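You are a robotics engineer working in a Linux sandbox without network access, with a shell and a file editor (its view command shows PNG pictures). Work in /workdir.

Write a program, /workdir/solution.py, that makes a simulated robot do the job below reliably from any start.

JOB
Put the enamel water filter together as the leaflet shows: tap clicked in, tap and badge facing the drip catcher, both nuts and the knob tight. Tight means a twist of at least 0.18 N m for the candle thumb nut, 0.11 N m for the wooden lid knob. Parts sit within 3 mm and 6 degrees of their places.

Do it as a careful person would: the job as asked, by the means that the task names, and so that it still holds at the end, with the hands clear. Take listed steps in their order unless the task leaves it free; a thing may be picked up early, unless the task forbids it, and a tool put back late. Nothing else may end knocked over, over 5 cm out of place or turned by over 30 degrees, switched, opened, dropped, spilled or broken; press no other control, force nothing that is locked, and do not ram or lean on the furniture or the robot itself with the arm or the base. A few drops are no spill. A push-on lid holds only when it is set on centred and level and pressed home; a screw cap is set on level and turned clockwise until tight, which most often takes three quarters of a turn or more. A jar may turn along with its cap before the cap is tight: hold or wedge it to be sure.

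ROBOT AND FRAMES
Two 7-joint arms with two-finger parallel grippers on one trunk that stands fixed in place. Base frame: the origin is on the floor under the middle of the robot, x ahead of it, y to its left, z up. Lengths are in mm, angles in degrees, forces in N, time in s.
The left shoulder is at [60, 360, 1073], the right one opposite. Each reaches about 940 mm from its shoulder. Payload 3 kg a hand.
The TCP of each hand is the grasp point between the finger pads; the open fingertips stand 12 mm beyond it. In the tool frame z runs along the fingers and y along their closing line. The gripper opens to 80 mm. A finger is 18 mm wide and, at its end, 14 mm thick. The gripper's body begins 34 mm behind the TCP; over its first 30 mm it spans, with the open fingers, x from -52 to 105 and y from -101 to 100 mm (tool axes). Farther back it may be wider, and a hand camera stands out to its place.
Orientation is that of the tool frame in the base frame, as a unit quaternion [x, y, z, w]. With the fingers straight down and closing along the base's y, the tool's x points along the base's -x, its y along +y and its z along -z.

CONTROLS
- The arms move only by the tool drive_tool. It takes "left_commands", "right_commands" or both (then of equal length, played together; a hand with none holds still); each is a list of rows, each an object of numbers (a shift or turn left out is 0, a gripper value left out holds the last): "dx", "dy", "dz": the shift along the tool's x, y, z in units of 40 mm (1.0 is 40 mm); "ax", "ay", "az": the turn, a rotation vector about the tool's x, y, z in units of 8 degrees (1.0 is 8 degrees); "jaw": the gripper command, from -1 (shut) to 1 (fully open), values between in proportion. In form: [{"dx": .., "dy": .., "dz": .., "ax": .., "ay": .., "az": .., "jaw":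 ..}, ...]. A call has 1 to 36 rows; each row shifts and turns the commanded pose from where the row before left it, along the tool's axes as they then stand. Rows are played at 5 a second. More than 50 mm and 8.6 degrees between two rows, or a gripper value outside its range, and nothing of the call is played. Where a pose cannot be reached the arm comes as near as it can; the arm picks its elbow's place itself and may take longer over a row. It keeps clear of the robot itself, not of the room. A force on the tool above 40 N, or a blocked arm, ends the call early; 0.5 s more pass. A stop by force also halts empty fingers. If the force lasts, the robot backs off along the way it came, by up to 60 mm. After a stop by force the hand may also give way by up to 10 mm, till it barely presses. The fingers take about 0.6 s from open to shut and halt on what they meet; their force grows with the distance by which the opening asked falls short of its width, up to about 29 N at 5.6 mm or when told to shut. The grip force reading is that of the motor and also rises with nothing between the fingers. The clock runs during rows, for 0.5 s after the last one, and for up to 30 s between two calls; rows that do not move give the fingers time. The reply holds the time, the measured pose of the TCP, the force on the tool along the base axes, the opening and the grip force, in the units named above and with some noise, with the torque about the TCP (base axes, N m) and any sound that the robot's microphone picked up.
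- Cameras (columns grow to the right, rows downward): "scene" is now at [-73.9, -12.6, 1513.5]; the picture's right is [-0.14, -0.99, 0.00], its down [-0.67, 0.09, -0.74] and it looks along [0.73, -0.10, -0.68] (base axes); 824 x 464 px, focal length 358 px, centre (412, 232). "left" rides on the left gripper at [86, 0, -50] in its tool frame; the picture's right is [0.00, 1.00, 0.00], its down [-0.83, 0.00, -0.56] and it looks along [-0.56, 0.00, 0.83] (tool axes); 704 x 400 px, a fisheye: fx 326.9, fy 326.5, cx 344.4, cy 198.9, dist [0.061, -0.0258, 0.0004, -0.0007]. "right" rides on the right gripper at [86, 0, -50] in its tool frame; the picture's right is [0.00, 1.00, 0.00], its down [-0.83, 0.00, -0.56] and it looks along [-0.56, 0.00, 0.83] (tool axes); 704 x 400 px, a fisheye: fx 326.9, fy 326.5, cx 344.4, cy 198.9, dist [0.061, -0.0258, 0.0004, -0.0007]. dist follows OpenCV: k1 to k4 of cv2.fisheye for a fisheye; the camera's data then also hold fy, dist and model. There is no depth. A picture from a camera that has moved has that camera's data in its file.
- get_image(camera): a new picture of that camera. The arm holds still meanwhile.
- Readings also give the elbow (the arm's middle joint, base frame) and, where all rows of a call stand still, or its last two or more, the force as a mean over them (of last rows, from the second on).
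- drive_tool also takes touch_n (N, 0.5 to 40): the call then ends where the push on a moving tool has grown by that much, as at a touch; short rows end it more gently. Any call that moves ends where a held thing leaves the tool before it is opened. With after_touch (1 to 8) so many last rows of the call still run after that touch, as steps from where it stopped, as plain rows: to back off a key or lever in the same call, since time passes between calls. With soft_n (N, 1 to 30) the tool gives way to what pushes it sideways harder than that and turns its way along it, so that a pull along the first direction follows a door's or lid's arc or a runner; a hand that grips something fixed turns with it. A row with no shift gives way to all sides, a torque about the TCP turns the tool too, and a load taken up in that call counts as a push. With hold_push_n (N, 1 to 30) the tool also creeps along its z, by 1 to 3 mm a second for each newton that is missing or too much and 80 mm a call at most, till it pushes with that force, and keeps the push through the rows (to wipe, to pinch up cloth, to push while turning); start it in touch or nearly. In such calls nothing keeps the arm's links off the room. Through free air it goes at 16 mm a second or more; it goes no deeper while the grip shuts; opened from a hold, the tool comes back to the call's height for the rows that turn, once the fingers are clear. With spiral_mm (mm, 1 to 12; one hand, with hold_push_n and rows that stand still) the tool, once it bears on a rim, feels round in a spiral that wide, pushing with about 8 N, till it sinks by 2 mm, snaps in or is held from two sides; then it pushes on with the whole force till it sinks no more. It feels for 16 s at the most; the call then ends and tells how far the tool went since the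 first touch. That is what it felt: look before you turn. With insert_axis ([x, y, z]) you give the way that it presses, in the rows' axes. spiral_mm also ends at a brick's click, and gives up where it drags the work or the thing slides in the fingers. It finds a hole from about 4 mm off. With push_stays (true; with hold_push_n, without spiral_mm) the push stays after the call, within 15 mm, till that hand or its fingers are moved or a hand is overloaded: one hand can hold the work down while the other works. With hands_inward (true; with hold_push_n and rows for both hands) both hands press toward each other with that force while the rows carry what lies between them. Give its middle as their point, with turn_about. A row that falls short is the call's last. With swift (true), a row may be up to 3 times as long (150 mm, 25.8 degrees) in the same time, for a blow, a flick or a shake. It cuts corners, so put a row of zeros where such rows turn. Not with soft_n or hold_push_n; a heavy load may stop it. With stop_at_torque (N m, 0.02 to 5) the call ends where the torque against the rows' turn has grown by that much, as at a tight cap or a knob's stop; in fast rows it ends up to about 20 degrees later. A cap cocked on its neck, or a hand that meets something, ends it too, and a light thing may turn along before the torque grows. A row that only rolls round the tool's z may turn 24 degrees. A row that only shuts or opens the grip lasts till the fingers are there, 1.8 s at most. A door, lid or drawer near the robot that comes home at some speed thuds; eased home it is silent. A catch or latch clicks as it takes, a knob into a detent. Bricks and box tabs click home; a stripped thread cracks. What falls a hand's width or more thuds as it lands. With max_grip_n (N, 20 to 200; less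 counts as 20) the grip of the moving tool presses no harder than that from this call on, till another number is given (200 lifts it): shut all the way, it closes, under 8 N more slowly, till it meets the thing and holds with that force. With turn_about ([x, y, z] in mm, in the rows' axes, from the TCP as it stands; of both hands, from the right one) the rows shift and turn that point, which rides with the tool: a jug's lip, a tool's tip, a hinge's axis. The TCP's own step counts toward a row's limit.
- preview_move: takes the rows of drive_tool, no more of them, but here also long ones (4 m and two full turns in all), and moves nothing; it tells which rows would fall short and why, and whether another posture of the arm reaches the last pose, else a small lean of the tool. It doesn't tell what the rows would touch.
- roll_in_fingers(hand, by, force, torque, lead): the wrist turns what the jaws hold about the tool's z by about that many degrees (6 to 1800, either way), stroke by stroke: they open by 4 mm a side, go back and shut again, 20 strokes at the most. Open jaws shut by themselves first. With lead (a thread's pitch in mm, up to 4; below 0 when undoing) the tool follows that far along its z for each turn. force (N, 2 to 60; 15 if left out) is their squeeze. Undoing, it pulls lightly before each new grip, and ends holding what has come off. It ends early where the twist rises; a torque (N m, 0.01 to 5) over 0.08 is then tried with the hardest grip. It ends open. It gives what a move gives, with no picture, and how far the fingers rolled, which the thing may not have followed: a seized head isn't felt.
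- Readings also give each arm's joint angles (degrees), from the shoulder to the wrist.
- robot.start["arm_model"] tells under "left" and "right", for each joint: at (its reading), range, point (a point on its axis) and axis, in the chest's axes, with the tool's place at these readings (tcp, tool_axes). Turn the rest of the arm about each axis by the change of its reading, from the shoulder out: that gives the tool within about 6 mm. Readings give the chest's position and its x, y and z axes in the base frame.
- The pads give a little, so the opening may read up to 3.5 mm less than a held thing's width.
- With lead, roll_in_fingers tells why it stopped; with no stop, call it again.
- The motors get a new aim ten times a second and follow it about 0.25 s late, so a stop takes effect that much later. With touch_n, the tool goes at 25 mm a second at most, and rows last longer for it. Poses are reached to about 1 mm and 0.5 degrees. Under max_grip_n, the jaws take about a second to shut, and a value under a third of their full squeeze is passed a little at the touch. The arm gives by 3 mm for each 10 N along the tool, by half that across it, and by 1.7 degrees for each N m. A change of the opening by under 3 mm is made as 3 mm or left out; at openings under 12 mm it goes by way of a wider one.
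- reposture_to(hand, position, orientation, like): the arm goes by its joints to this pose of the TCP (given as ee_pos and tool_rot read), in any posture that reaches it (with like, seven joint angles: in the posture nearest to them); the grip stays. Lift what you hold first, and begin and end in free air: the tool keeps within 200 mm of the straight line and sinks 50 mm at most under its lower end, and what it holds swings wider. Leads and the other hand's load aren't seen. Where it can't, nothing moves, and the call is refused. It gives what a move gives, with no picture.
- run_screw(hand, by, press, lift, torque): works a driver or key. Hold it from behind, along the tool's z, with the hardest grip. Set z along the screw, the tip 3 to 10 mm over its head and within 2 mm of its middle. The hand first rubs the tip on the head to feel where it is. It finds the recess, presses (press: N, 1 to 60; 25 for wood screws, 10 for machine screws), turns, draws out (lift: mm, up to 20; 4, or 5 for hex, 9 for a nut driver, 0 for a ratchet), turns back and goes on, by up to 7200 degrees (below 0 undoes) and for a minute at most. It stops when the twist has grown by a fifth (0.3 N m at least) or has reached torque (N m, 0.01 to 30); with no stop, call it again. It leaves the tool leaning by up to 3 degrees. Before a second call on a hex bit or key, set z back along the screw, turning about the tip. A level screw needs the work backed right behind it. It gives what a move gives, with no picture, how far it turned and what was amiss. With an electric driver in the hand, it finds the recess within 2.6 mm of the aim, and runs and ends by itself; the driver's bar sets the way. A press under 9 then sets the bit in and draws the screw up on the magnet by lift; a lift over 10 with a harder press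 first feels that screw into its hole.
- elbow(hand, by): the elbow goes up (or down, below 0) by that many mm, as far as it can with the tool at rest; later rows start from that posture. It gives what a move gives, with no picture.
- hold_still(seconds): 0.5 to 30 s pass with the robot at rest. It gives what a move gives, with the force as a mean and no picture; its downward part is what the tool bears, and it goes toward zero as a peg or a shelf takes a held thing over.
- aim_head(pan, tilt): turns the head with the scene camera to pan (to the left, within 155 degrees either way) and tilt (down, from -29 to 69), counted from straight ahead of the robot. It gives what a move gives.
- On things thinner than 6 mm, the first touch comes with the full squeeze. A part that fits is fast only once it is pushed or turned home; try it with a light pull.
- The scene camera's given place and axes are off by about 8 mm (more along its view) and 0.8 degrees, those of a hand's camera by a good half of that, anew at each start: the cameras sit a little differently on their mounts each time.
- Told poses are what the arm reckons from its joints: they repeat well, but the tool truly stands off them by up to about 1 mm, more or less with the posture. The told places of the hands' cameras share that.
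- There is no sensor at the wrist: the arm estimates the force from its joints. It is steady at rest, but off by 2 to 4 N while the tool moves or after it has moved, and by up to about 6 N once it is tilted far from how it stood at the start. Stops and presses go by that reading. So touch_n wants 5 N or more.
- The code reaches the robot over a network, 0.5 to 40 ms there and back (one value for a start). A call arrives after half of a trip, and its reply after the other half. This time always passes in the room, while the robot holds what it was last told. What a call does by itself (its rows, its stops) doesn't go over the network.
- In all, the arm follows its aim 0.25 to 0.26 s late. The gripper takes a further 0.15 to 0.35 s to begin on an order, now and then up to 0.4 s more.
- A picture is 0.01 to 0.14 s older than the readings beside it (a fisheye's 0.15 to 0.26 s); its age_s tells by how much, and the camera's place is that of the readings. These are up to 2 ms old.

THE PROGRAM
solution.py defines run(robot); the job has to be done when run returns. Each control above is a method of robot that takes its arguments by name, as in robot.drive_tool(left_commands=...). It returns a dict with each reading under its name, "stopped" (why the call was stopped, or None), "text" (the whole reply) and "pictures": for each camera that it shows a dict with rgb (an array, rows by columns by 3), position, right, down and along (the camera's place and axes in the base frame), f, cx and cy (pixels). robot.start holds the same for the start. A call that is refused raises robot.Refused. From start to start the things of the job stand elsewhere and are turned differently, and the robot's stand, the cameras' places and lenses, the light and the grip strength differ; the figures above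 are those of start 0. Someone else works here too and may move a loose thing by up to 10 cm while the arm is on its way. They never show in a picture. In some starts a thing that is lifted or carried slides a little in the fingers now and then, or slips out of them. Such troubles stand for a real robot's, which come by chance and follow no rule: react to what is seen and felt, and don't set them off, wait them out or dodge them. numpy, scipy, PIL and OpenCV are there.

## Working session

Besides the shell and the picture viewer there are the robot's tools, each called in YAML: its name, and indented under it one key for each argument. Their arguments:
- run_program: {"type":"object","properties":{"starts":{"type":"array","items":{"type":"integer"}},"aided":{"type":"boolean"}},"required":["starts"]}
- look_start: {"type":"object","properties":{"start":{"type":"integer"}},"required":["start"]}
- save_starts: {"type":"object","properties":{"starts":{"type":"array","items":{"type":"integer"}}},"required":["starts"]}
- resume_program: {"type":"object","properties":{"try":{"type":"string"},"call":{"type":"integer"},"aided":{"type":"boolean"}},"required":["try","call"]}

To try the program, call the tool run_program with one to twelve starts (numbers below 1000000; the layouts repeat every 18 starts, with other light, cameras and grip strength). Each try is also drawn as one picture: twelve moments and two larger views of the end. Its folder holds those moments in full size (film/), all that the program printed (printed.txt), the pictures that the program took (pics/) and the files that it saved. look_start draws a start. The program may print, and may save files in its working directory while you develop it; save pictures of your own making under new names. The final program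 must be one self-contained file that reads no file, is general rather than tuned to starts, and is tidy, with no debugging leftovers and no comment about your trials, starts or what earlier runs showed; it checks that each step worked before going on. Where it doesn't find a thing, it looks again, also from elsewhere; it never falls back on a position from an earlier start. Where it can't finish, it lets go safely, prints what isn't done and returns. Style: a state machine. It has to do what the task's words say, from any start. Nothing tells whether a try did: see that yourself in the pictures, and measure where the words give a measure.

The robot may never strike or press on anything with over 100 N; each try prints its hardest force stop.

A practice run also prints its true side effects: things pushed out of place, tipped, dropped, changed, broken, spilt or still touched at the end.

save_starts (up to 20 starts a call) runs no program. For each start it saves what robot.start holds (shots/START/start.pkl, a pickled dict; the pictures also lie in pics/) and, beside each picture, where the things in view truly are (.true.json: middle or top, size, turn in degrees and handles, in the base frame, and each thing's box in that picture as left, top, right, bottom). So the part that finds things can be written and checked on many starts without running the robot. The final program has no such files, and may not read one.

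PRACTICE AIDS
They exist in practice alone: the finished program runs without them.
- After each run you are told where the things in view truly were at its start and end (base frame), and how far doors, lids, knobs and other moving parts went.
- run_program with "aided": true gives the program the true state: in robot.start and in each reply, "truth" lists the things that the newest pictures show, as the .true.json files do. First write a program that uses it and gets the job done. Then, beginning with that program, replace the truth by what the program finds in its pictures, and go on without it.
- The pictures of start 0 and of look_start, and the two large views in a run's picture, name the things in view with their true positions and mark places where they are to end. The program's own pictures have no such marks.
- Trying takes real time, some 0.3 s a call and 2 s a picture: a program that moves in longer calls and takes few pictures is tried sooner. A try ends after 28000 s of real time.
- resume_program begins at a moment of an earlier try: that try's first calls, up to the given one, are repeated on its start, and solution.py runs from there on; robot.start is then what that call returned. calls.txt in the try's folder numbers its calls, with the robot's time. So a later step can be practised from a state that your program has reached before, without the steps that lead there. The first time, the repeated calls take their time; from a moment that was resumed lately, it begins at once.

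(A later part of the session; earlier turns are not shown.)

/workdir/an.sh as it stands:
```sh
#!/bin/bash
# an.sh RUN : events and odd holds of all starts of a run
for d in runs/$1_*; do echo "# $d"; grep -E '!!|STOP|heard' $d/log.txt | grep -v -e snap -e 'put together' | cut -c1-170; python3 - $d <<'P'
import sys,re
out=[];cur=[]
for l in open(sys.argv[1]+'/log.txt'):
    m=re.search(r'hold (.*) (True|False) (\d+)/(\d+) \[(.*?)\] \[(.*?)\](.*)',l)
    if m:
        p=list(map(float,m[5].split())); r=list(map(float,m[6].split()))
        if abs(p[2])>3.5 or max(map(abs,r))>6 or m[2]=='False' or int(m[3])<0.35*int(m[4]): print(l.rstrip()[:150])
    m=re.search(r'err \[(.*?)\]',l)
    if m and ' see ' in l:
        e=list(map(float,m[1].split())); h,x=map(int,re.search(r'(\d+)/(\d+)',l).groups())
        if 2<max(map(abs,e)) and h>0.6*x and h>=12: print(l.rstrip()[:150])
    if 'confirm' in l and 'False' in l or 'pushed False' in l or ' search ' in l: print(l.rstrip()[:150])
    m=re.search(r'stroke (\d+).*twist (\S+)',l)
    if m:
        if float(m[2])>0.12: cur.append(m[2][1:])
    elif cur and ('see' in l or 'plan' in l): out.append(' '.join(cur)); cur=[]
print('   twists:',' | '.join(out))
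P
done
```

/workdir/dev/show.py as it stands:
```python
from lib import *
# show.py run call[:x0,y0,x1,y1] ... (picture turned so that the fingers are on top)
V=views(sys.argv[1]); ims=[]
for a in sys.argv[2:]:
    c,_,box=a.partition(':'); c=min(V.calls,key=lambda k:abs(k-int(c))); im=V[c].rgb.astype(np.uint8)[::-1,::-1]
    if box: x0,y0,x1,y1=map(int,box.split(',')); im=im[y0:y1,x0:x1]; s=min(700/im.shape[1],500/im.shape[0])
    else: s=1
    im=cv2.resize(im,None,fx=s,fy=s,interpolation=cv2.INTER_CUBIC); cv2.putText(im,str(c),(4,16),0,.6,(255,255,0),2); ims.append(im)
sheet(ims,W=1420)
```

run_program:
  starts: [74,96,105,102,107,111,115,118]
  aided: true

```text
start 74: the program ran to its end; ended at 1896 s after 1157 calls; force stops 0; side effects: none; picture: runs/056_start74/film.png
truly, at the start (base frame, mm): oak filter stand middle [791.0, 102.0, 767.0], turned -86.0 degrees; drip catcher middle [563.0, 249.0, 741.0], turned -82.0 degrees; enamel tank middle [886.0, 333.0, 790.0], turned -86.0 degrees; enamel top chamber middle [929.0, -167.0, 790.0], turned -32.0 degrees; candle seal middle [552.0, -81.0, 735.0], turned -156.0 degrees; filter candle middle [931.0, -332.0, 766.0], turned -50.0 degrees; candle seal middle [632.0, -358.0, 735.0], turned -169.0 degrees; filter candle middle [575.0, -230.0, 766.0], turned -107.0 degrees; enamel lid middle [827.0, 582.0, 755.0], turned 94.0 degrees; push-in tap middle [721.0, 326.0, 772.0], turned -127.0 degrees; candle thumb nut middle [591.0, 131.0, 737.0], turned 1.0 degrees; candle thumb nut middle [718.0, -118.0, 737.0], turned 2.0 degrees; wooden lid knob middle [774.0, -216.0, 741.0], turned -166.0 degrees
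truly, at the end (base frame, mm): oak filter stand middle [664.0, -38.0, 767.0], turned -90.0 degrees; drip catcher middle [560.0, -39.0, 755.0], turned -90.0 degrees; enamel tank middle [708.0, -38.0, 856.0], turned -92.0 degrees; enamel top chamber middle [707.0, -37.0, 966.0], turned -89.0 degrees; enamel lid middle [708.0, -38.0, 1044.0], turned 18.0 degrees; push-in tap middle [590.0, -35.0, 837.0], turned -92.0 degrees; wooden lid knob middle [708.0, -38.0, 1070.0], turned -138.0 degrees; tap rest middle [714.0, 331.0, 742.0], turned -127.0 degrees
1157 The water filter is put together.

start 96: the program ran to its end; ended at 1854 s after 1167 calls; force stops 0; side effects: none; picture: runs/056_start96/film.png
truly, at the start (base frame, mm): oak filter stand middle [740.0, -28.0, 767.0], turned -88.0 degrees; drip catcher middle [601.0, 232.0, 741.0], turned -86.0 degrees; enamel tank middle [865.0, 210.0, 790.0], turned -83.0 degrees; enamel top chamber middle [850.0, -284.0, 790.0], turned -152.0 degrees; candle seal middle [653.0, -296.0, 735.0], turned -96.0 degrees; filter candle middle [587.0, -467.0, 766.0], turned -152.0 degrees; candle seal middle [582.0, -176.0, 735.0], turned -58.0 degrees; filter candle middle [644.0, -238.0, 766.0], turned -172.0 degrees; enamel lid middle [728.0, 513.0, 755.0], turned 140.0 degrees; push-in tap middle [690.0, 333.0, 772.0], turned -59.0 degrees; candle thumb nut middle [573.0, -238.0, 737.0], turned -45.0 degrees; candle thumb nut middle [693.0, -387.0, 737.0], turned -96.0 degrees; wooden lid knob middle [561.0, -66.0, 741.0], turned 89.0 degrees; tap rest middle [684.0, 329.0, 742.0], turned -59.0 degrees
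truly, at the end (base frame, mm): oak filter stand middle [664.0, -39.0, 767.0], turned -90.0 degrees; drip catcher middle [560.0, -40.0, 755.0], turned -90.0 degrees; enamel tank middle [707.0, -38.0, 856.0], turned -90.0 degrees; enamel top chamber middle [707.0, -39.0, 966.0], turned -89.0 degrees; enamel lid middle [708.0, -39.0, 1044.0], turned 91.0 degrees; push-in tap middle [589.0, -39.0, 837.0], turned -90.0 degrees; wooden lid knob middle [708.0, -39.0, 1070.0], turned 130.0 degrees; tap rest middle [684.0, 329.0, 742.0], turned -59.0 degrees; bean packet middle [728.0, 740.0, 750.0], turned -6.0 degrees
truly, parts that move: yellow mailer right inner wall turns from 90 (shut) to 0 (open) degrees: 0 at the start, 0 to 0 on the way, 0 at the end
1167 The water filter is put together.

start 105: the program ran to its end; ended at 2254 s after 1419 calls; force stops 0; side effects: none; picture: runs/056_start105/film.png
truly, at the start (base frame, mm): oak filter stand middle [764.0, 96.0, 767.0], turned -86.0 degrees; drip catcher middle [577.0, 307.0, 741.0], turned 125.0 degrees; enamel tank middle [757.0, 343.0, 790.0], turned 86.0 degrees; enamel top chamber middle [916.0, -125.0, 790.0], turned 6.0 degrees; candle seal middle [679.0, -96.0, 735.0], turned -44.0 degrees; filter candle middle [698.0, -395.0, 766.0], turned -87.0 degrees; candle seal middle [577.0, 49.0, 735.0], turned 52.0 degrees; filter candle middle [694.0, -174.0, 766.0], turned -140.0 degrees; enamel lid middle [728.0, 617.0, 755.0], turned 52.0 degrees; push-in tap middle [605.0, 423.0, 772.0], turned -61.0 degrees; candle thumb nut middle [576.0, 151.0, 737.0], turned -167.0 degrees; candle thumb nut middle [574.0, -325.0, 737.0], turned -51.0 degrees; wooden lid knob middle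 [834.0, -328.0, 741.0], turned -4.0 degrees; tap rest middle [598.0, 419.0, 742.0], turned -61.0 degrees
truly, at the end (base frame, mm): oak filter stand middle [663.0, 4.0, 767.0], turned -82.0 degrees; drip catcher middle [559.0, -10.0, 755.0], turned -82.0 degrees; enamel tank middle [706.0, 11.0, 856.0], turned -83.0 degrees; enamel top chamber middle [705.0, 11.0, 966.0], turned -82.0 degrees; enamel lid middle [705.0, 11.0, 1044.0], turned -47.0 degrees; push-in tap middle [589.0, -5.0, 837.0], turned -83.0 degrees; wooden lid knob middle [705.0, 11.0, 1070.0], turned 18.0 degrees; tap rest middle [598.0, 419.0, 742.0], turned -61.0 degrees
truly, parts that move: yellow mailer right inner wall turns from 90 (shut) to 0 (open) degrees: 0 at the start, 0 to 0 on the way, 0 at the end
218 the mark of the tank is not on the near side
233 place_tank: the tank is no longer in the fingers
307 the mark of the tank is not on the near side
611 place_candles: the filter candle is no longer in the fingers
1419 The water filter is put together.

start 102: the program ran to its end; ended at 1705 s after 1089 calls; force stops 0; side effects: none; picture: runs/056_start102/film.png
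truly, at the start (base frame, mm): oak filter stand middle [775.0, 77.0, 767.0], turned -92.0 degrees; drip catcher middle [672.0, 333.0, 741.0], turned -71.0 degrees; enamel tank middle [839.0, 308.0, 790.0], turned -71.0 degrees; enamel top chamber middle [914.0, -175.0, 790.0], turned 27.0 degrees; candle seal middle [662.0, -77.0, 735.0], turned -28.0 degrees; filter candle middle [595.0, -345.0, 766.0], turned -76.0 degrees; candle seal middle [780.0, -349.0, 735.0], turned -176.0 degrees; filter candle middle [715.0, -144.0, 766.0], turned -140.0 degrees; enamel lid middle [770.0, 559.0, 755.0], turned 103.0 degrees; push-in tap middle [614.0, 437.0, 772.0], turned -55.0 degrees; candle thumb nut middle [593.0, -58.0, 737.0], turned 168.0 degrees; candle thumb nut middle [596.0, -121.0, 737.0], turned 144.0 degrees; wooden lid knob middle [660.0, -297.0, 741.0], turned 63.0 degrees; tap rest middle [608.0, 432.0, 742.0], turned -55.0 degrees
truly, at the end (base frame, mm): oak filter stand middle [664.0, 15.0, 767.0], turned -95.0 degrees; drip catcher middle [560.0, 23.0, 755.0], turned 85.0 degrees; enamel tank middle [708.0, 10.0, 856.0], turned -96.0 degrees; enamel top chamber middle [708.0, 7.0, 970.0], turned -83.0 degrees; filter candle middle [712.0, -29.0, 982.0], turned -38.0 degrees; filter candle middle [705.0, 43.0, 957.0], turned 152.0 degrees; enamel lid middle [770.0, 559.0, 755.0], turned 103.0 degrees; push-in tap middle [590.0, 22.0, 837.0], turned -96.0 degrees; candle thumb nut middle [595.0, -220.0, 737.0], turned 114.0 degrees; candle thumb nut middle [703.0, 58.0, 998.0], turned 123.0 degrees; wooden lid knob middle [660.0, -297.0, 741.0], turned 63.0 degrees; tap rest middle [608.0, 432.0, 742.0], turned -55.0 degrees
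765 fit_nuts: the filter candle is not where it was seen last
845 fit_nuts: the thumb nut has shifted in the fingers
922 fit_nuts: the thumb nut has shifted in the fingers
1000 fit_nuts: the filter candle is not where it was seen last
1077 fit_nuts: the filter candle is not where it was seen last
1089 Not done: lid, lid knob, thumb nut

start 107: the program ran to its end; ended at 1849 s after 1146 calls; force stops 0; side effects: none; picture: runs/056_start107/film.png
truly, at the start (base frame, mm): oak filter stand middle [839.0, 36.0, 767.0], turned -85.0 degrees; drip catcher middle [640.0, 255.0, 741.0], turned 32.0 degrees; enamel tank middle [820.0, 288.0, 790.0], turned 9.0 degrees; enamel top chamber middle [815.0, -234.0, 790.0], turned 153.0 degrees; candle seal middle [652.0, 38.0, 735.0], turned -100.0 degrees; filter candle middle [653.0, -340.0, 766.0], turned -138.0 degrees; candle seal middle [568.0, -435.0, 735.0], turned -178.0 degrees; filter candle middle [621.0, -238.0, 766.0], turned -54.0 degrees; enamel lid middle [717.0, 530.0, 755.0], turned -95.0 degrees; push-in tap middle [634.0, 371.0, 772.0], turned -91.0 degrees; candle thumb nut middle [580.0, -167.0, 737.0], turned -166.0 degrees; candle thumb nut middle [597.0, -78.0, 737.0], turned 124.0 degrees; wooden lid knob middle [559.0, -16.0, 741.0], turned -18.0 degrees; tap rest middle [626.0, 371.0, 742.0], turned -91.0 degrees
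truly, at the end (base frame, mm): oak filter stand middle [665.0, -26.0, 767.0], turned -89.0 degrees; drip catcher middle [561.0, -29.0, 755.0], turned 91.0 degrees; enamel tank middle [709.0, -25.0, 856.0], turned -89.0 degrees; enamel top chamber middle [707.0, -25.0, 966.0], turned -89.0 degrees; enamel lid middle [706.0, -25.0, 1044.0], turned -176.0 degrees; push-in tap middle [590.0, -26.0, 837.0], turned -89.0 degrees; wooden lid knob middle [706.0, -25.0, 1070.0], turned -96.0 degrees; tap rest middle [626.0, 371.0, 742.0], turned -91.0 degrees
1146 The water filter is put together.

start 111: the program ran to its end; ended at 1664 s after 1033 calls; force stops 0; side effects: none; picture: runs/056_start111/film.png
truly, at the start (base frame, mm): oak filter stand middle [749.0, -21.0, 767.0], turned -86.0 degrees; drip catcher middle [644.0, 161.0, 741.0], turned -108.0 degrees; enamel tank middle [867.0, 218.0, 790.0], turned -79.0 degrees; enamel top chamber middle [886.0, -240.0, 790.0], turned -1.0 degrees; candle seal middle [680.0, -347.0, 735.0], turned 58.0 degrees; filter candle middle [733.0, -210.0, 766.0], turned -129.0 degrees; candle seal middle [753.0, -481.0, 735.0], turned 164.0 degrees; filter candle middle [592.0, -249.0, 766.0], turned 36.0 degrees; enamel lid middle [799.0, 433.0, 755.0], turned 178.0 degrees; push-in tap middle [682.0, 292.0, 772.0], turned -95.0 degrees; candle thumb nut middle [619.0, -171.0, 737.0], turned -117.0 degrees; candle thumb nut middle [626.0, -448.0, 737.0], turned 77.0 degrees; wooden lid knob middle [755.0, -311.0, 741.0], turned 12.0 degrees; tap rest middle [674.0, 293.0, 742.0], turned -95.0 degrees
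truly, at the end (base frame, mm): oak filter stand middle [663.0, -19.0, 767.0], turned -90.0 degrees; drip catcher middle [559.0, -18.0, 755.0], turned 90.0 degrees; enamel tank middle [706.0, -18.0, 856.0], turned -93.0 degrees; enamel top chamber middle [706.0, -19.0, 966.0], turned -88.0 degrees; enamel lid middle [707.0, -19.0, 1044.0], turned 97.0 degrees; push-in tap middle [588.0, -13.0, 837.0], turned -93.0 degrees; wooden lid knob middle [707.0, -19.0, 1070.0], turned 80.0 degrees; tap rest middle [674.0, 293.0, 742.0], turned -95.0 degrees; bean packet middle [728.0, 740.0, 750.0], turned -6.0 degrees
792 place_lid: the lid is no longer in the fingers
1033 The water filter is put together.

start 115: the program ran to its end; ended at 1855 s after 1158 calls; force stops 0; side effects: none; picture: runs/056_start115/film.png
truly, at the start (base frame, mm): oak filter stand middle [820.0, 33.0, 767.0], turned -94.0 degrees; drip catcher middle [687.0, 280.0, 741.0], turned -136.0 degrees; enamel tank middle [839.0, 280.0, 790.0], turned -91.0 degrees; enamel top chamber middle [816.0, -210.0, 790.0], turned -87.0 degrees; candle seal middle [571.0, -114.0, 735.0], turned 109.0 degrees; filter candle middle [654.0, -122.0, 766.0], turned -153.0 degrees; candle seal middle [854.0, -342.0, 735.0], turned -156.0 degrees; filter candle middle [648.0, -346.0, 766.0], turned 51.0 degrees; enamel lid middle [824.0, 542.0, 755.0], turned -45.0 degrees; push-in tap middle [695.0, 371.0, 772.0], turned -81.0 degrees; candle thumb nut middle [628.0, 8.0, 737.0], turned -14.0 degrees; candle thumb nut middle [648.0, -280.0, 737.0], turned -67.0 degrees; wooden lid knob middle [665.0, -412.0, 741.0], turned 74.0 degrees; tap rest middle [687.0, 370.0, 742.0],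 turned -81.0 degrees
truly, at the end (base frame, mm): oak filter stand middle [664.0, 21.0, 767.0], turned -90.0 degrees; drip catcher middle [560.0, 20.0, 755.0], turned -90.0 degrees; enamel tank middle [708.0, 21.0, 856.0], turned -90.0 degrees; enamel top chamber middle [706.0, 21.0, 966.0], turned -89.0 degrees; enamel lid middle [707.0, 22.0, 1044.0], turned -151.0 degrees; push-in tap middle [590.0, 20.0, 837.0], turned -90.0 degrees; wooden lid knob middle [707.0, 22.0, 1070.0], turned 42.0 degrees; tap rest middle [687.0, 370.0, 742.0], turned -82.0 degrees
1158 The water filter is put together.

start 118: the program ran to its end; ended at 1730 s after 1049 calls; force stops 0; side effects: none; picture: runs/056_start118/film.png
truly, at the start (base frame, mm): oak filter stand middle [783.0, -73.0, 767.0], turned -91.0 degrees; drip catcher middle [611.0, 91.0, 741.0], turned -144.0 degrees; enamel tank middle [826.0, 149.0, 790.0], turned -101.0 degrees; enamel top chamber middle [879.0, -331.0, 790.0], turned 122.0 degrees; candle seal middle [589.0, -83.0, 735.0], turned 172.0 degrees; filter candle middle [668.0, -244.0, 766.0], turned -163.0 degrees; candle seal middle [579.0, -167.0, 735.0], turned -37.0 degrees; filter candle middle [679.0, -487.0, 766.0], turned -26.0 degrees; enamel lid middle [775.0, 420.0, 755.0], turned 11.0 degrees; push-in tap middle [593.0, 279.0, 772.0], turned -110.0 degrees; candle thumb nut middle [566.0, -454.0, 737.0], turned 146.0 degrees; candle thumb nut middle [898.0, -517.0, 737.0], turned 115.0 degrees; wooden lid knob middle [628.0, -323.0, 741.0], turned -63.0 degrees; tap rest middle [585.0, 281.0, 742.0], turned -110.0 degrees
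truly, at the end (base frame, mm): oak filter stand middle [665.0, -79.0, 767.0], turned -89.0 degrees; drip catcher middle [561.0, -80.0, 755.0], turned 91.0 degrees; enamel tank middle [709.0, -78.0, 856.0], turned -89.0 degrees; enamel top chamber middle [708.0, -78.0, 966.0], turned -90.0 degrees; enamel lid middle [710.0, -78.0, 1044.0], turned -21.0 degrees; push-in tap middle [591.0, -79.0, 837.0], turned -89.0 degrees; wooden lid knob middle [710.0, -78.0, 1070.0], turned -6.0 degrees; tap rest middle [585.0, 281.0, 742.0], turned -110.0 degrees; bean packet middle [728.0, 690.0, 750.0], turned -6.0 degrees
truly, parts that move: yellow mailer right inner wall turns from 90 (shut) to 0 (open) degrees: 0 at the start, 0 to 0 on the way, 0 at the end; yellow mailer right wall top turns from 90 (shut) to 0 (open) degrees: 0 at the start, 0 to 0 on the way, 0 at the end
1049 The water filter is put together.
```

```bash
cd /workdir; ./an.sh 056
```

```text
# runs/056_start102
 765 1266 !! fit_nuts: the filter candle is not where it was seen last
 845 1372 !! fit_nuts: the thumb nut has shifted in the fingers
 922 1473 !! fit_nuts: the thumb nut has shifted in the fingers
1000 1578 !! fit_nuts: the filter candle is not where it was seen last
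1077 1681 !! fit_nuts: the filter candle is not where it was seen last
1089 1705 !! Not done: lid, lid knob, thumb nut
 148  268     see drip catcher 74/120 [558.4  23.3 746.3] tilt 0.9 err [-0.5 -0.8  2.3] yaw 0.7
 298  481     see top chamber 79/85 [706.5  12.  908.1]  err [-0.5 -0.   2.1] yaw -0.5
 333  535     search candle seal True [641.6 296.6 730. ] err [-0.4 -0.4  0. ]
 753 1241     hold thumb nut False 15/42 [ 0.2 -0.   0.1] [-0.1 -0.1 -0.2] err [-0.5  0.5  0.1]
 756 1259     hold thumb nut False 2/42 [ 0.2 -0.   0.1] [-0.1 -0.1 -0.2] err [-0.1  0.3 -0.4]
 759 1262     hold thumb nut True 13/42 [ 0.2 -0.   0.1] [-0.1 -0.1 -0.2] err [-0.2  0.5 -0.1] tilt 4
 765 1266     hold thumb nut True 8/42 [ 0.2 -0.   0.1] [-0.1 -0.1 -0.2] err [-0.1  1.1 -0.4] tilt 8
 770 1277     hold thumb nut True 0/42 [ 0.2 -0.   0.1] [-0.1 -0.1 -0.2] err [0.5 0.2 4.8] tilt 10
 845 1372     hold thumb nut False 0/42 [-0.  0.  0.] [ 0.   0.  -0.2] err [0.8 3.1 5. ] tilt 26
 850 1382     hold thumb nut False 1/42 [-0.  0.  0.] [ 0.   0.  -0.2] err [ 2.5 -0.5  6. ] tilt 25
 922 1473     hold thumb nut False 2/46 [ 0.2  0.  -0. ] [ 0.1  0.4 -0. ] err [-0.   1.6 -0.9] tilt 12
 927 1483     hold thumb nut False 7/46 [ 0.2  0.  -0. ] [ 0.1  0.4 -0. ] err [ 0.6 -0.7 -0.3] tilt 12
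1000 1578     hold thumb nut True 5/42 [-0.2  0.  -0. ] [ 0.2 -0.3  0.1] err [-0.3  0.8 -0.7] tilt 5
1077 1681     hold thumb nut True 5/42 [-0.  -0.  -0.1] [-0.  -0.1  0.1] err [-0.7  0.9 -0.2] tilt 5
1082 1692     hold thumb nut True 0/42 [-0.  -0.  -0.1] [-0.  -0.1  0.1] err [-0.5 -0.1  3.6] tilt 5
   twists: .15 .28 .25
# runs/056_start105
 218  381 !! the mark of the tank is not on the near side
 233  406     STOP stopped in row 5 (right hand): the held thing left the tool; the commanded pose is now the measured one
 233  406 !! place_tank: the tank is no longer in the fingers
 307  513 !! the mark of the tank is not on the near side
 611  978     STOP stopped in row 4 (right hand): the held thing left the tool; the commanded pose is now the measured one
 611  978 !! place_candles: the filter candle is no longer in the fingers
 149  278     search lid False [727.  617.2 730. ] err [-1.   0.2  0.5]
 420  688     hold top chamber True 39/88 [-1.5 -1.4  6.3] [-1.3  1.3 -1.4] err [ 3.1 -2.  -4. ] yaw 1.7 tilt 1
 426  693     hold top chamber True 43/88 [-1.7 -1.2  5.4] [-1.7  1.1 -1.1] err [ 1.9 -1.7 -3.9] yaw 0.7 tilt 2
 431  697     hold top chamber True 38/88 [-2.2 -1.8  7.8] [-1.2  1.6 -1.1] err [ 3.4 -2.8 -5.1] yaw 0.9 tilt 2
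 447  720    confirm top chamber False
 597  960     search filter candle True [ 725.8 -350.1  730. ] err [ 0.8 -0.1  0. ]
 662 1046     hold filter candle True 67/67 [ 0.4 -0.1  4.4] [0.1 0.2 0.2] err [1.  0.1 0.9] tilt 1
 668 1051     hold filter candle True 67/67 [0.3 0.1 4.3] [0.  0.1 0.2] err [-0.1  0.3  1. ] tilt 1
 674 1056     hold filter candle True 67/67 [ 0.3 -0.   4.4] [0.1 0.1 0.2] err [ 0.2 -0.  -0. ]
 680 1061     hold filter candle True 66/67 [0.2 0.  4.3] [-0.   0.   0.2] err [ 0.  -0.1  0.1] tilt 1
   twists: .19 .26 .39 | .20 .25 .13 .27 | .17 .15 .15 .23 .33
# runs/056_start107
  35   76     search lid knob False [558.9 -16.2 730. ] err [-50.1 -79.2   0. ]
  35   76     search lid knob False [558.9 -16.2 730. ] err [-50.1 -79.2   0. ]
  38   79     search lid knob True [610.   62.9 730. ] err [ 1.  -0.1  0. ]
   twists: .25 .31 | .16 .27 .29 | .14 .27
# runs/056_start111
 792 1310     STOP stopped in row 5 (left hand): the held thing left the tool; the commanded pose is now the measured one
 792 1310 !! place_lid: the lid is no longer in the fingers
  37   79     search stand False [749.3 -21.3 730. ] err [59.3 -1.3  0. ] yaw 1.0
  40   82     search stand True [691.  -19.8 730. ] err [1.  0.2 0. ] yaw 0.4
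 171  279    pushed False [559.8 -20.5 840.6] [-4.2 -0.1  2.1]
   twists: .14 .23 .38 | .31 | .19 .27
# runs/056_start115
 185  306    pushed False [562.5  16.6 840.5] [-2.4  1.6  2. ]
 433  699     see filter candle 36/57 [704.8  58.9 928.8]  err [-0.2 -2.1 -1.2]
   twists: .28 .15 .13 .33 | .14 .20 .15 .28 .18 .13 .24 | .20 .19
# runs/056_start118
   twists: .18 .40 | .30 | .25
# runs/056_start74
 745 1222     STOP stopped in row 5 (right hand): it sank and bears again, or is held from two sides; the commanded pose is now t
 283  458     hold top chamber True 54/74 [-2.   0.3  4.8] [-3.   1.2 -2. ] err [ 0.3 -0.2 -0.6] yaw -0.6 tilt 3
 289  463     hold top chamber True 56/81 [-1.5  0.3  4.4] [-2.8  0.9 -2.1] err [-0.5 -0.2  0.4] yaw -1.1
 294  467     hold top chamber True 54/82 [-2.2  0.2  4.7] [-2.9  1.  -1.8] err [ 0.3 -0.1  0.1] yaw -1.3
 440  708     search thumb nut False [596.2 407.6 730. ] err [ 0.2 -0.4  0. ]
 733 1207     see filter candle 41/60 [709.7 -74.8 928.4]  err [-0.3  2.2 -1.6]
 994 1639     see lid knob 34/48 [ 777.3 -227.   733.9]  err [  3.3 -11.    3.9]
   twists: .26 .41 | .13 .23 .39 | .27
# runs/056_start96
 127  220     search candle seal False [ 581.9 -176.8  730. ] err [-0.1 -0.8  0. ]
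 155  267     search lid False [726.9 513.3 730. ] err [-1.1  0.3  0.5]
   twists: .16 .22 .19 .29 .20 .17 .22 .18 .19 .24 | .24 .20 .15 .23 | .15 .14 .29
```

```bash
cd /workdir; awk '$1>=715 && $1<=860' runs/056_start102/log.txt | sed 's/  */ /g; s/\[ /[/g' | cut -c1-160; cd dev; python3 show.py 056_start102 747:200,0,500,200 753:200,0,500,200 756:200,0,500,200 759:200,0,500,200 765:200,0,500,200 770
```

```text
 719 1194 stroke 9 P13 -> 2177 twist 0.25 1017.2 tank -4 mber 2 nut 207
 727 1203 see stand 226/252 [663.8 14. 729.7] err [-0.2 -1. -0.3] yaw 0.4
 727 1203 see top chamber 97/106 [707.3 9.5 906. ] err [0.3 -0.5 -0. ] yaw -4.3
 727 1203 turn tank True -4.6 39/54 err [-3. -0.3 0. ] yaw -0.6
 727 1203 turn top chamber True 1.6 40/40 err [0.3 -0.6 0. ] yaw -0.4
 727 1203 plan thumb nut 2.1 right [596. -223. 746.] yaw -15 lean 0 -> [709. -29. 1025.] yaw 92 lean 0
 731 1208 see thumb nut 59/60 [595.6 -222.6 730.3] err [-0.4 -0.6 0.3]
 735 1215 see thumb nut 58/60 [596.1 -222.5 730.3] err [0.1 -0.5 0.3]
 745 1232 hold thumb nut True 29/42 [0.3 -0. 0.1] [-0.1 -0.1 -0.2] err [0.3 0.8 -0.3]
 745 1232 see filter candle 53/60 [709.3 -28.1 929.6] err [0.3 0.9 -0.4]
 748 1234 hold thumb nut True 25/42 [0.2 -0. 0.1] [-0.1 -0.1 -0.2] err [-0.6 1.1 0.1]
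 748 1234 see filter candle 15/48 [708.8 -21.8 927.2] err [-0.2 7.2 -2.8]
 750 1238 lowered to -0.3 above [709.4 -28.3 1025.2] F [-4.2 -0.5 3.1] open 27.9
 751 1240 pressed {} [709.4 -28.3 1025.2] [-2.2 0. 7.3]
 753 1241 hold thumb nut False 15/42 [0.2 -0. 0.1] [-0.1 -0.1 -0.2] err [-0.5 0.5 0.1]
 754 1258 pressed {'spiral_mm': 4} [709.5 -28.2 1024.7] [-1.8 5.6 -0.8]
 756 1259 hold thumb nut False 2/42 [0.2 -0. 0.1] [-0.1 -0.1 -0.2] err [-0.1 0.3 -0.4]
 759 1262 hold thumb nut True 13/42 [0.2 -0. 0.1] [-0.1 -0.1 -0.2] err [-0.2 0.5 -0.1] tilt 4
 759 1262 see filter candle 2/33 [711.6 -30.7 937.3] err [-0.4 3.3 -2.7] tilt 5
 765 1266 hold thumb nut True 8/42 [0.2 -0. 0.1] [-0.1 -0.1 -0.2] err [-0.1 1.1 -0.4] tilt 8
 765 1266 see filter candle 1/47 [704.7 -28.5 931.7] err [-6.3 6.5 -10.3] tilt 8
 765 1266 !! fit_nuts: the filter candle is not where it was seen last
 765 1266 == recover
 770 1277 hold thumb nut True 0/42 [0.2 -0. 0.1] [-0.1 -0.1 -0.2] err [0.5 0.2 4.8] tilt 10
 772 1283 lowered to 7.3 above [595.9 -222.3 753.4] F [0.1 1.5 -0.1] open 27.6
 776 1288 see thumb nut 60/60 [596.4 -222.7 730.1] err [-0.6 -0.7 0.1]
 776 1288 == take_stock
 799 1315 stock missing []
 806 1322 see stand 222/254 [663.8 14.1 729.7] err [-0.2 -0.9 -0.3] yaw 0.3
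 806 1322 see top chamber 16/126 [705.1 9.7 905.4] err [-0.9 3.7 -4.6] yaw -3.4 tilt 20
 806 1322 turn tank True -5.7 50/54 err [-1. 0.8 0. ] yaw 1.3
 806 1322 turn top chamber False 0.5 17/40 err [1.3 3.4 -4. ] yaw -4.5 tilt 20
 809 1325 see stand 236/266 [663.7 14.1 730.1] err [-0.3 -0.9 0.1] yaw 0.3
 809 1325 see top chamber 17/129 [706.1 10.2 904.9] err [0.1 4.2 -5.1] yaw -4.5 tilt 20
 809 1325 turn tank True -5.6 34/54 err [-1. 0.8 0. ] yaw 1.4
 809 1325 turn top chamber False 0.6 3/40 err [1.2 3.5 -4. ] yaw -4.4 tilt 20
 812 1328 see stand 233/268 [663.7 13.9 730.1] err [-0.3 -1.1 0.1] yaw 0.3
 812 1328 see top chamber 15/131 [706.2 10. 904.8] err [0.2 4. -5.2] yaw -4.4 tilt 20
 812 1328 turn tank True -6.7 38/54 err [-1. 0.5 0. ] yaw 0.3
 812 1328 turn top chamber False -0.5 11/40 err [1.2 3.1 -4. ] yaw -5.5 tilt 20
 812 1328 == place_stand
 812 1328 == place_catcher
 812 1328 == place_tank
 812 1328 == fit_tap
 812 1328 == place_chamber
 812 1328 == place_seals
 812 1328 == place_candles
 812 1328 == fit_nuts
 820 1335 see stand 218/254 [663.7 14.2 729.7] err [-0.3 -0.8 -0.3] yaw 0.3
 820 1335 see top chamber 12/127 [707.3 10.6 904.7] err [1.3 4.6 -5.3] yaw -5.6 tilt 20
 820 1335 turn tank True -5.8 47/54 err [-1.1 0.9 0. ] yaw 1.2
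 820 1335 turn top chamber False 0.4 9/40 err [1.2 3.5 -4. ] yaw -4.6 tilt 20
 823 1338 see stand 233/266 [663.6 14.2 730. ] err [-0.4 -0.8 0. ] yaw 0.3
 823 1338 see top chamber 11/121 [705.5 9.6 905.5] err [-0.5 3.6 -4.5] yaw -4.6 tilt 20
 823 1338 turn tank True -5.9 39/54 err [-1.2 0.9 0. ] yaw 1.1
 823 1338 turn top chamber False 0.3 6/40 err [1.1 3.5 -4. ] yaw -4.7 tilt 20
 826 1341 see stand 226/270 [663.7 13.9 730.1] err [-0.3 -1.1 0.1] yaw 0.3
 826 1341 see top chamber 14/128 [707.3 7.2 904.3] err [1.3 1.2 -5.7] yaw -4.8 tilt 20
 826 1341 turn tank True -6.6 39/54 err [-1.1 0.5 0. ] yaw 0.4
 826 1341 turn top chamber False -0.4 14/40 err [1.2 3.2 -4. ] yaw -5.4 tilt 20
 826 1341 plan thumb nut 2.1 right [597. -223. 746.] yaw -15 lean 0 -> [708. -28. 1025.] yaw 75 lean 0
 832 1350 see thumb nut 60/60 [596.4 -222.5 730.3] err [-0.6 -0.5 0.3]
 836 1357 see thumb nut 55/60 [596.4 -222.4 730.4] err [-0.6 -0.4 0.4]
 845 1372 hold thumb nut False 0/42 [-0. 0. 0.] [0. 0. -0.2] err [0.8 3.1 5. ] tilt 26
 845 1372 !! fit_nuts: the thumb nut has shifted in the fingers
 845 1372 == recover
 850 1382 hold thumb nut False 1/42 [-0. 0. 0.] [0. 0. -0.2] err [2.5 -0.5 6. ] tilt 25
 852 1388 lowered to 11.5 above [596.6 -221.9 757.5] F [-0.1 1.8 -0.7] open 27.6
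 856 1392 see thumb nut 60/60 [593.8 -221.6 730.4] err [-0.2 -0.6 0.4]
 856 1392 == take_stock
```

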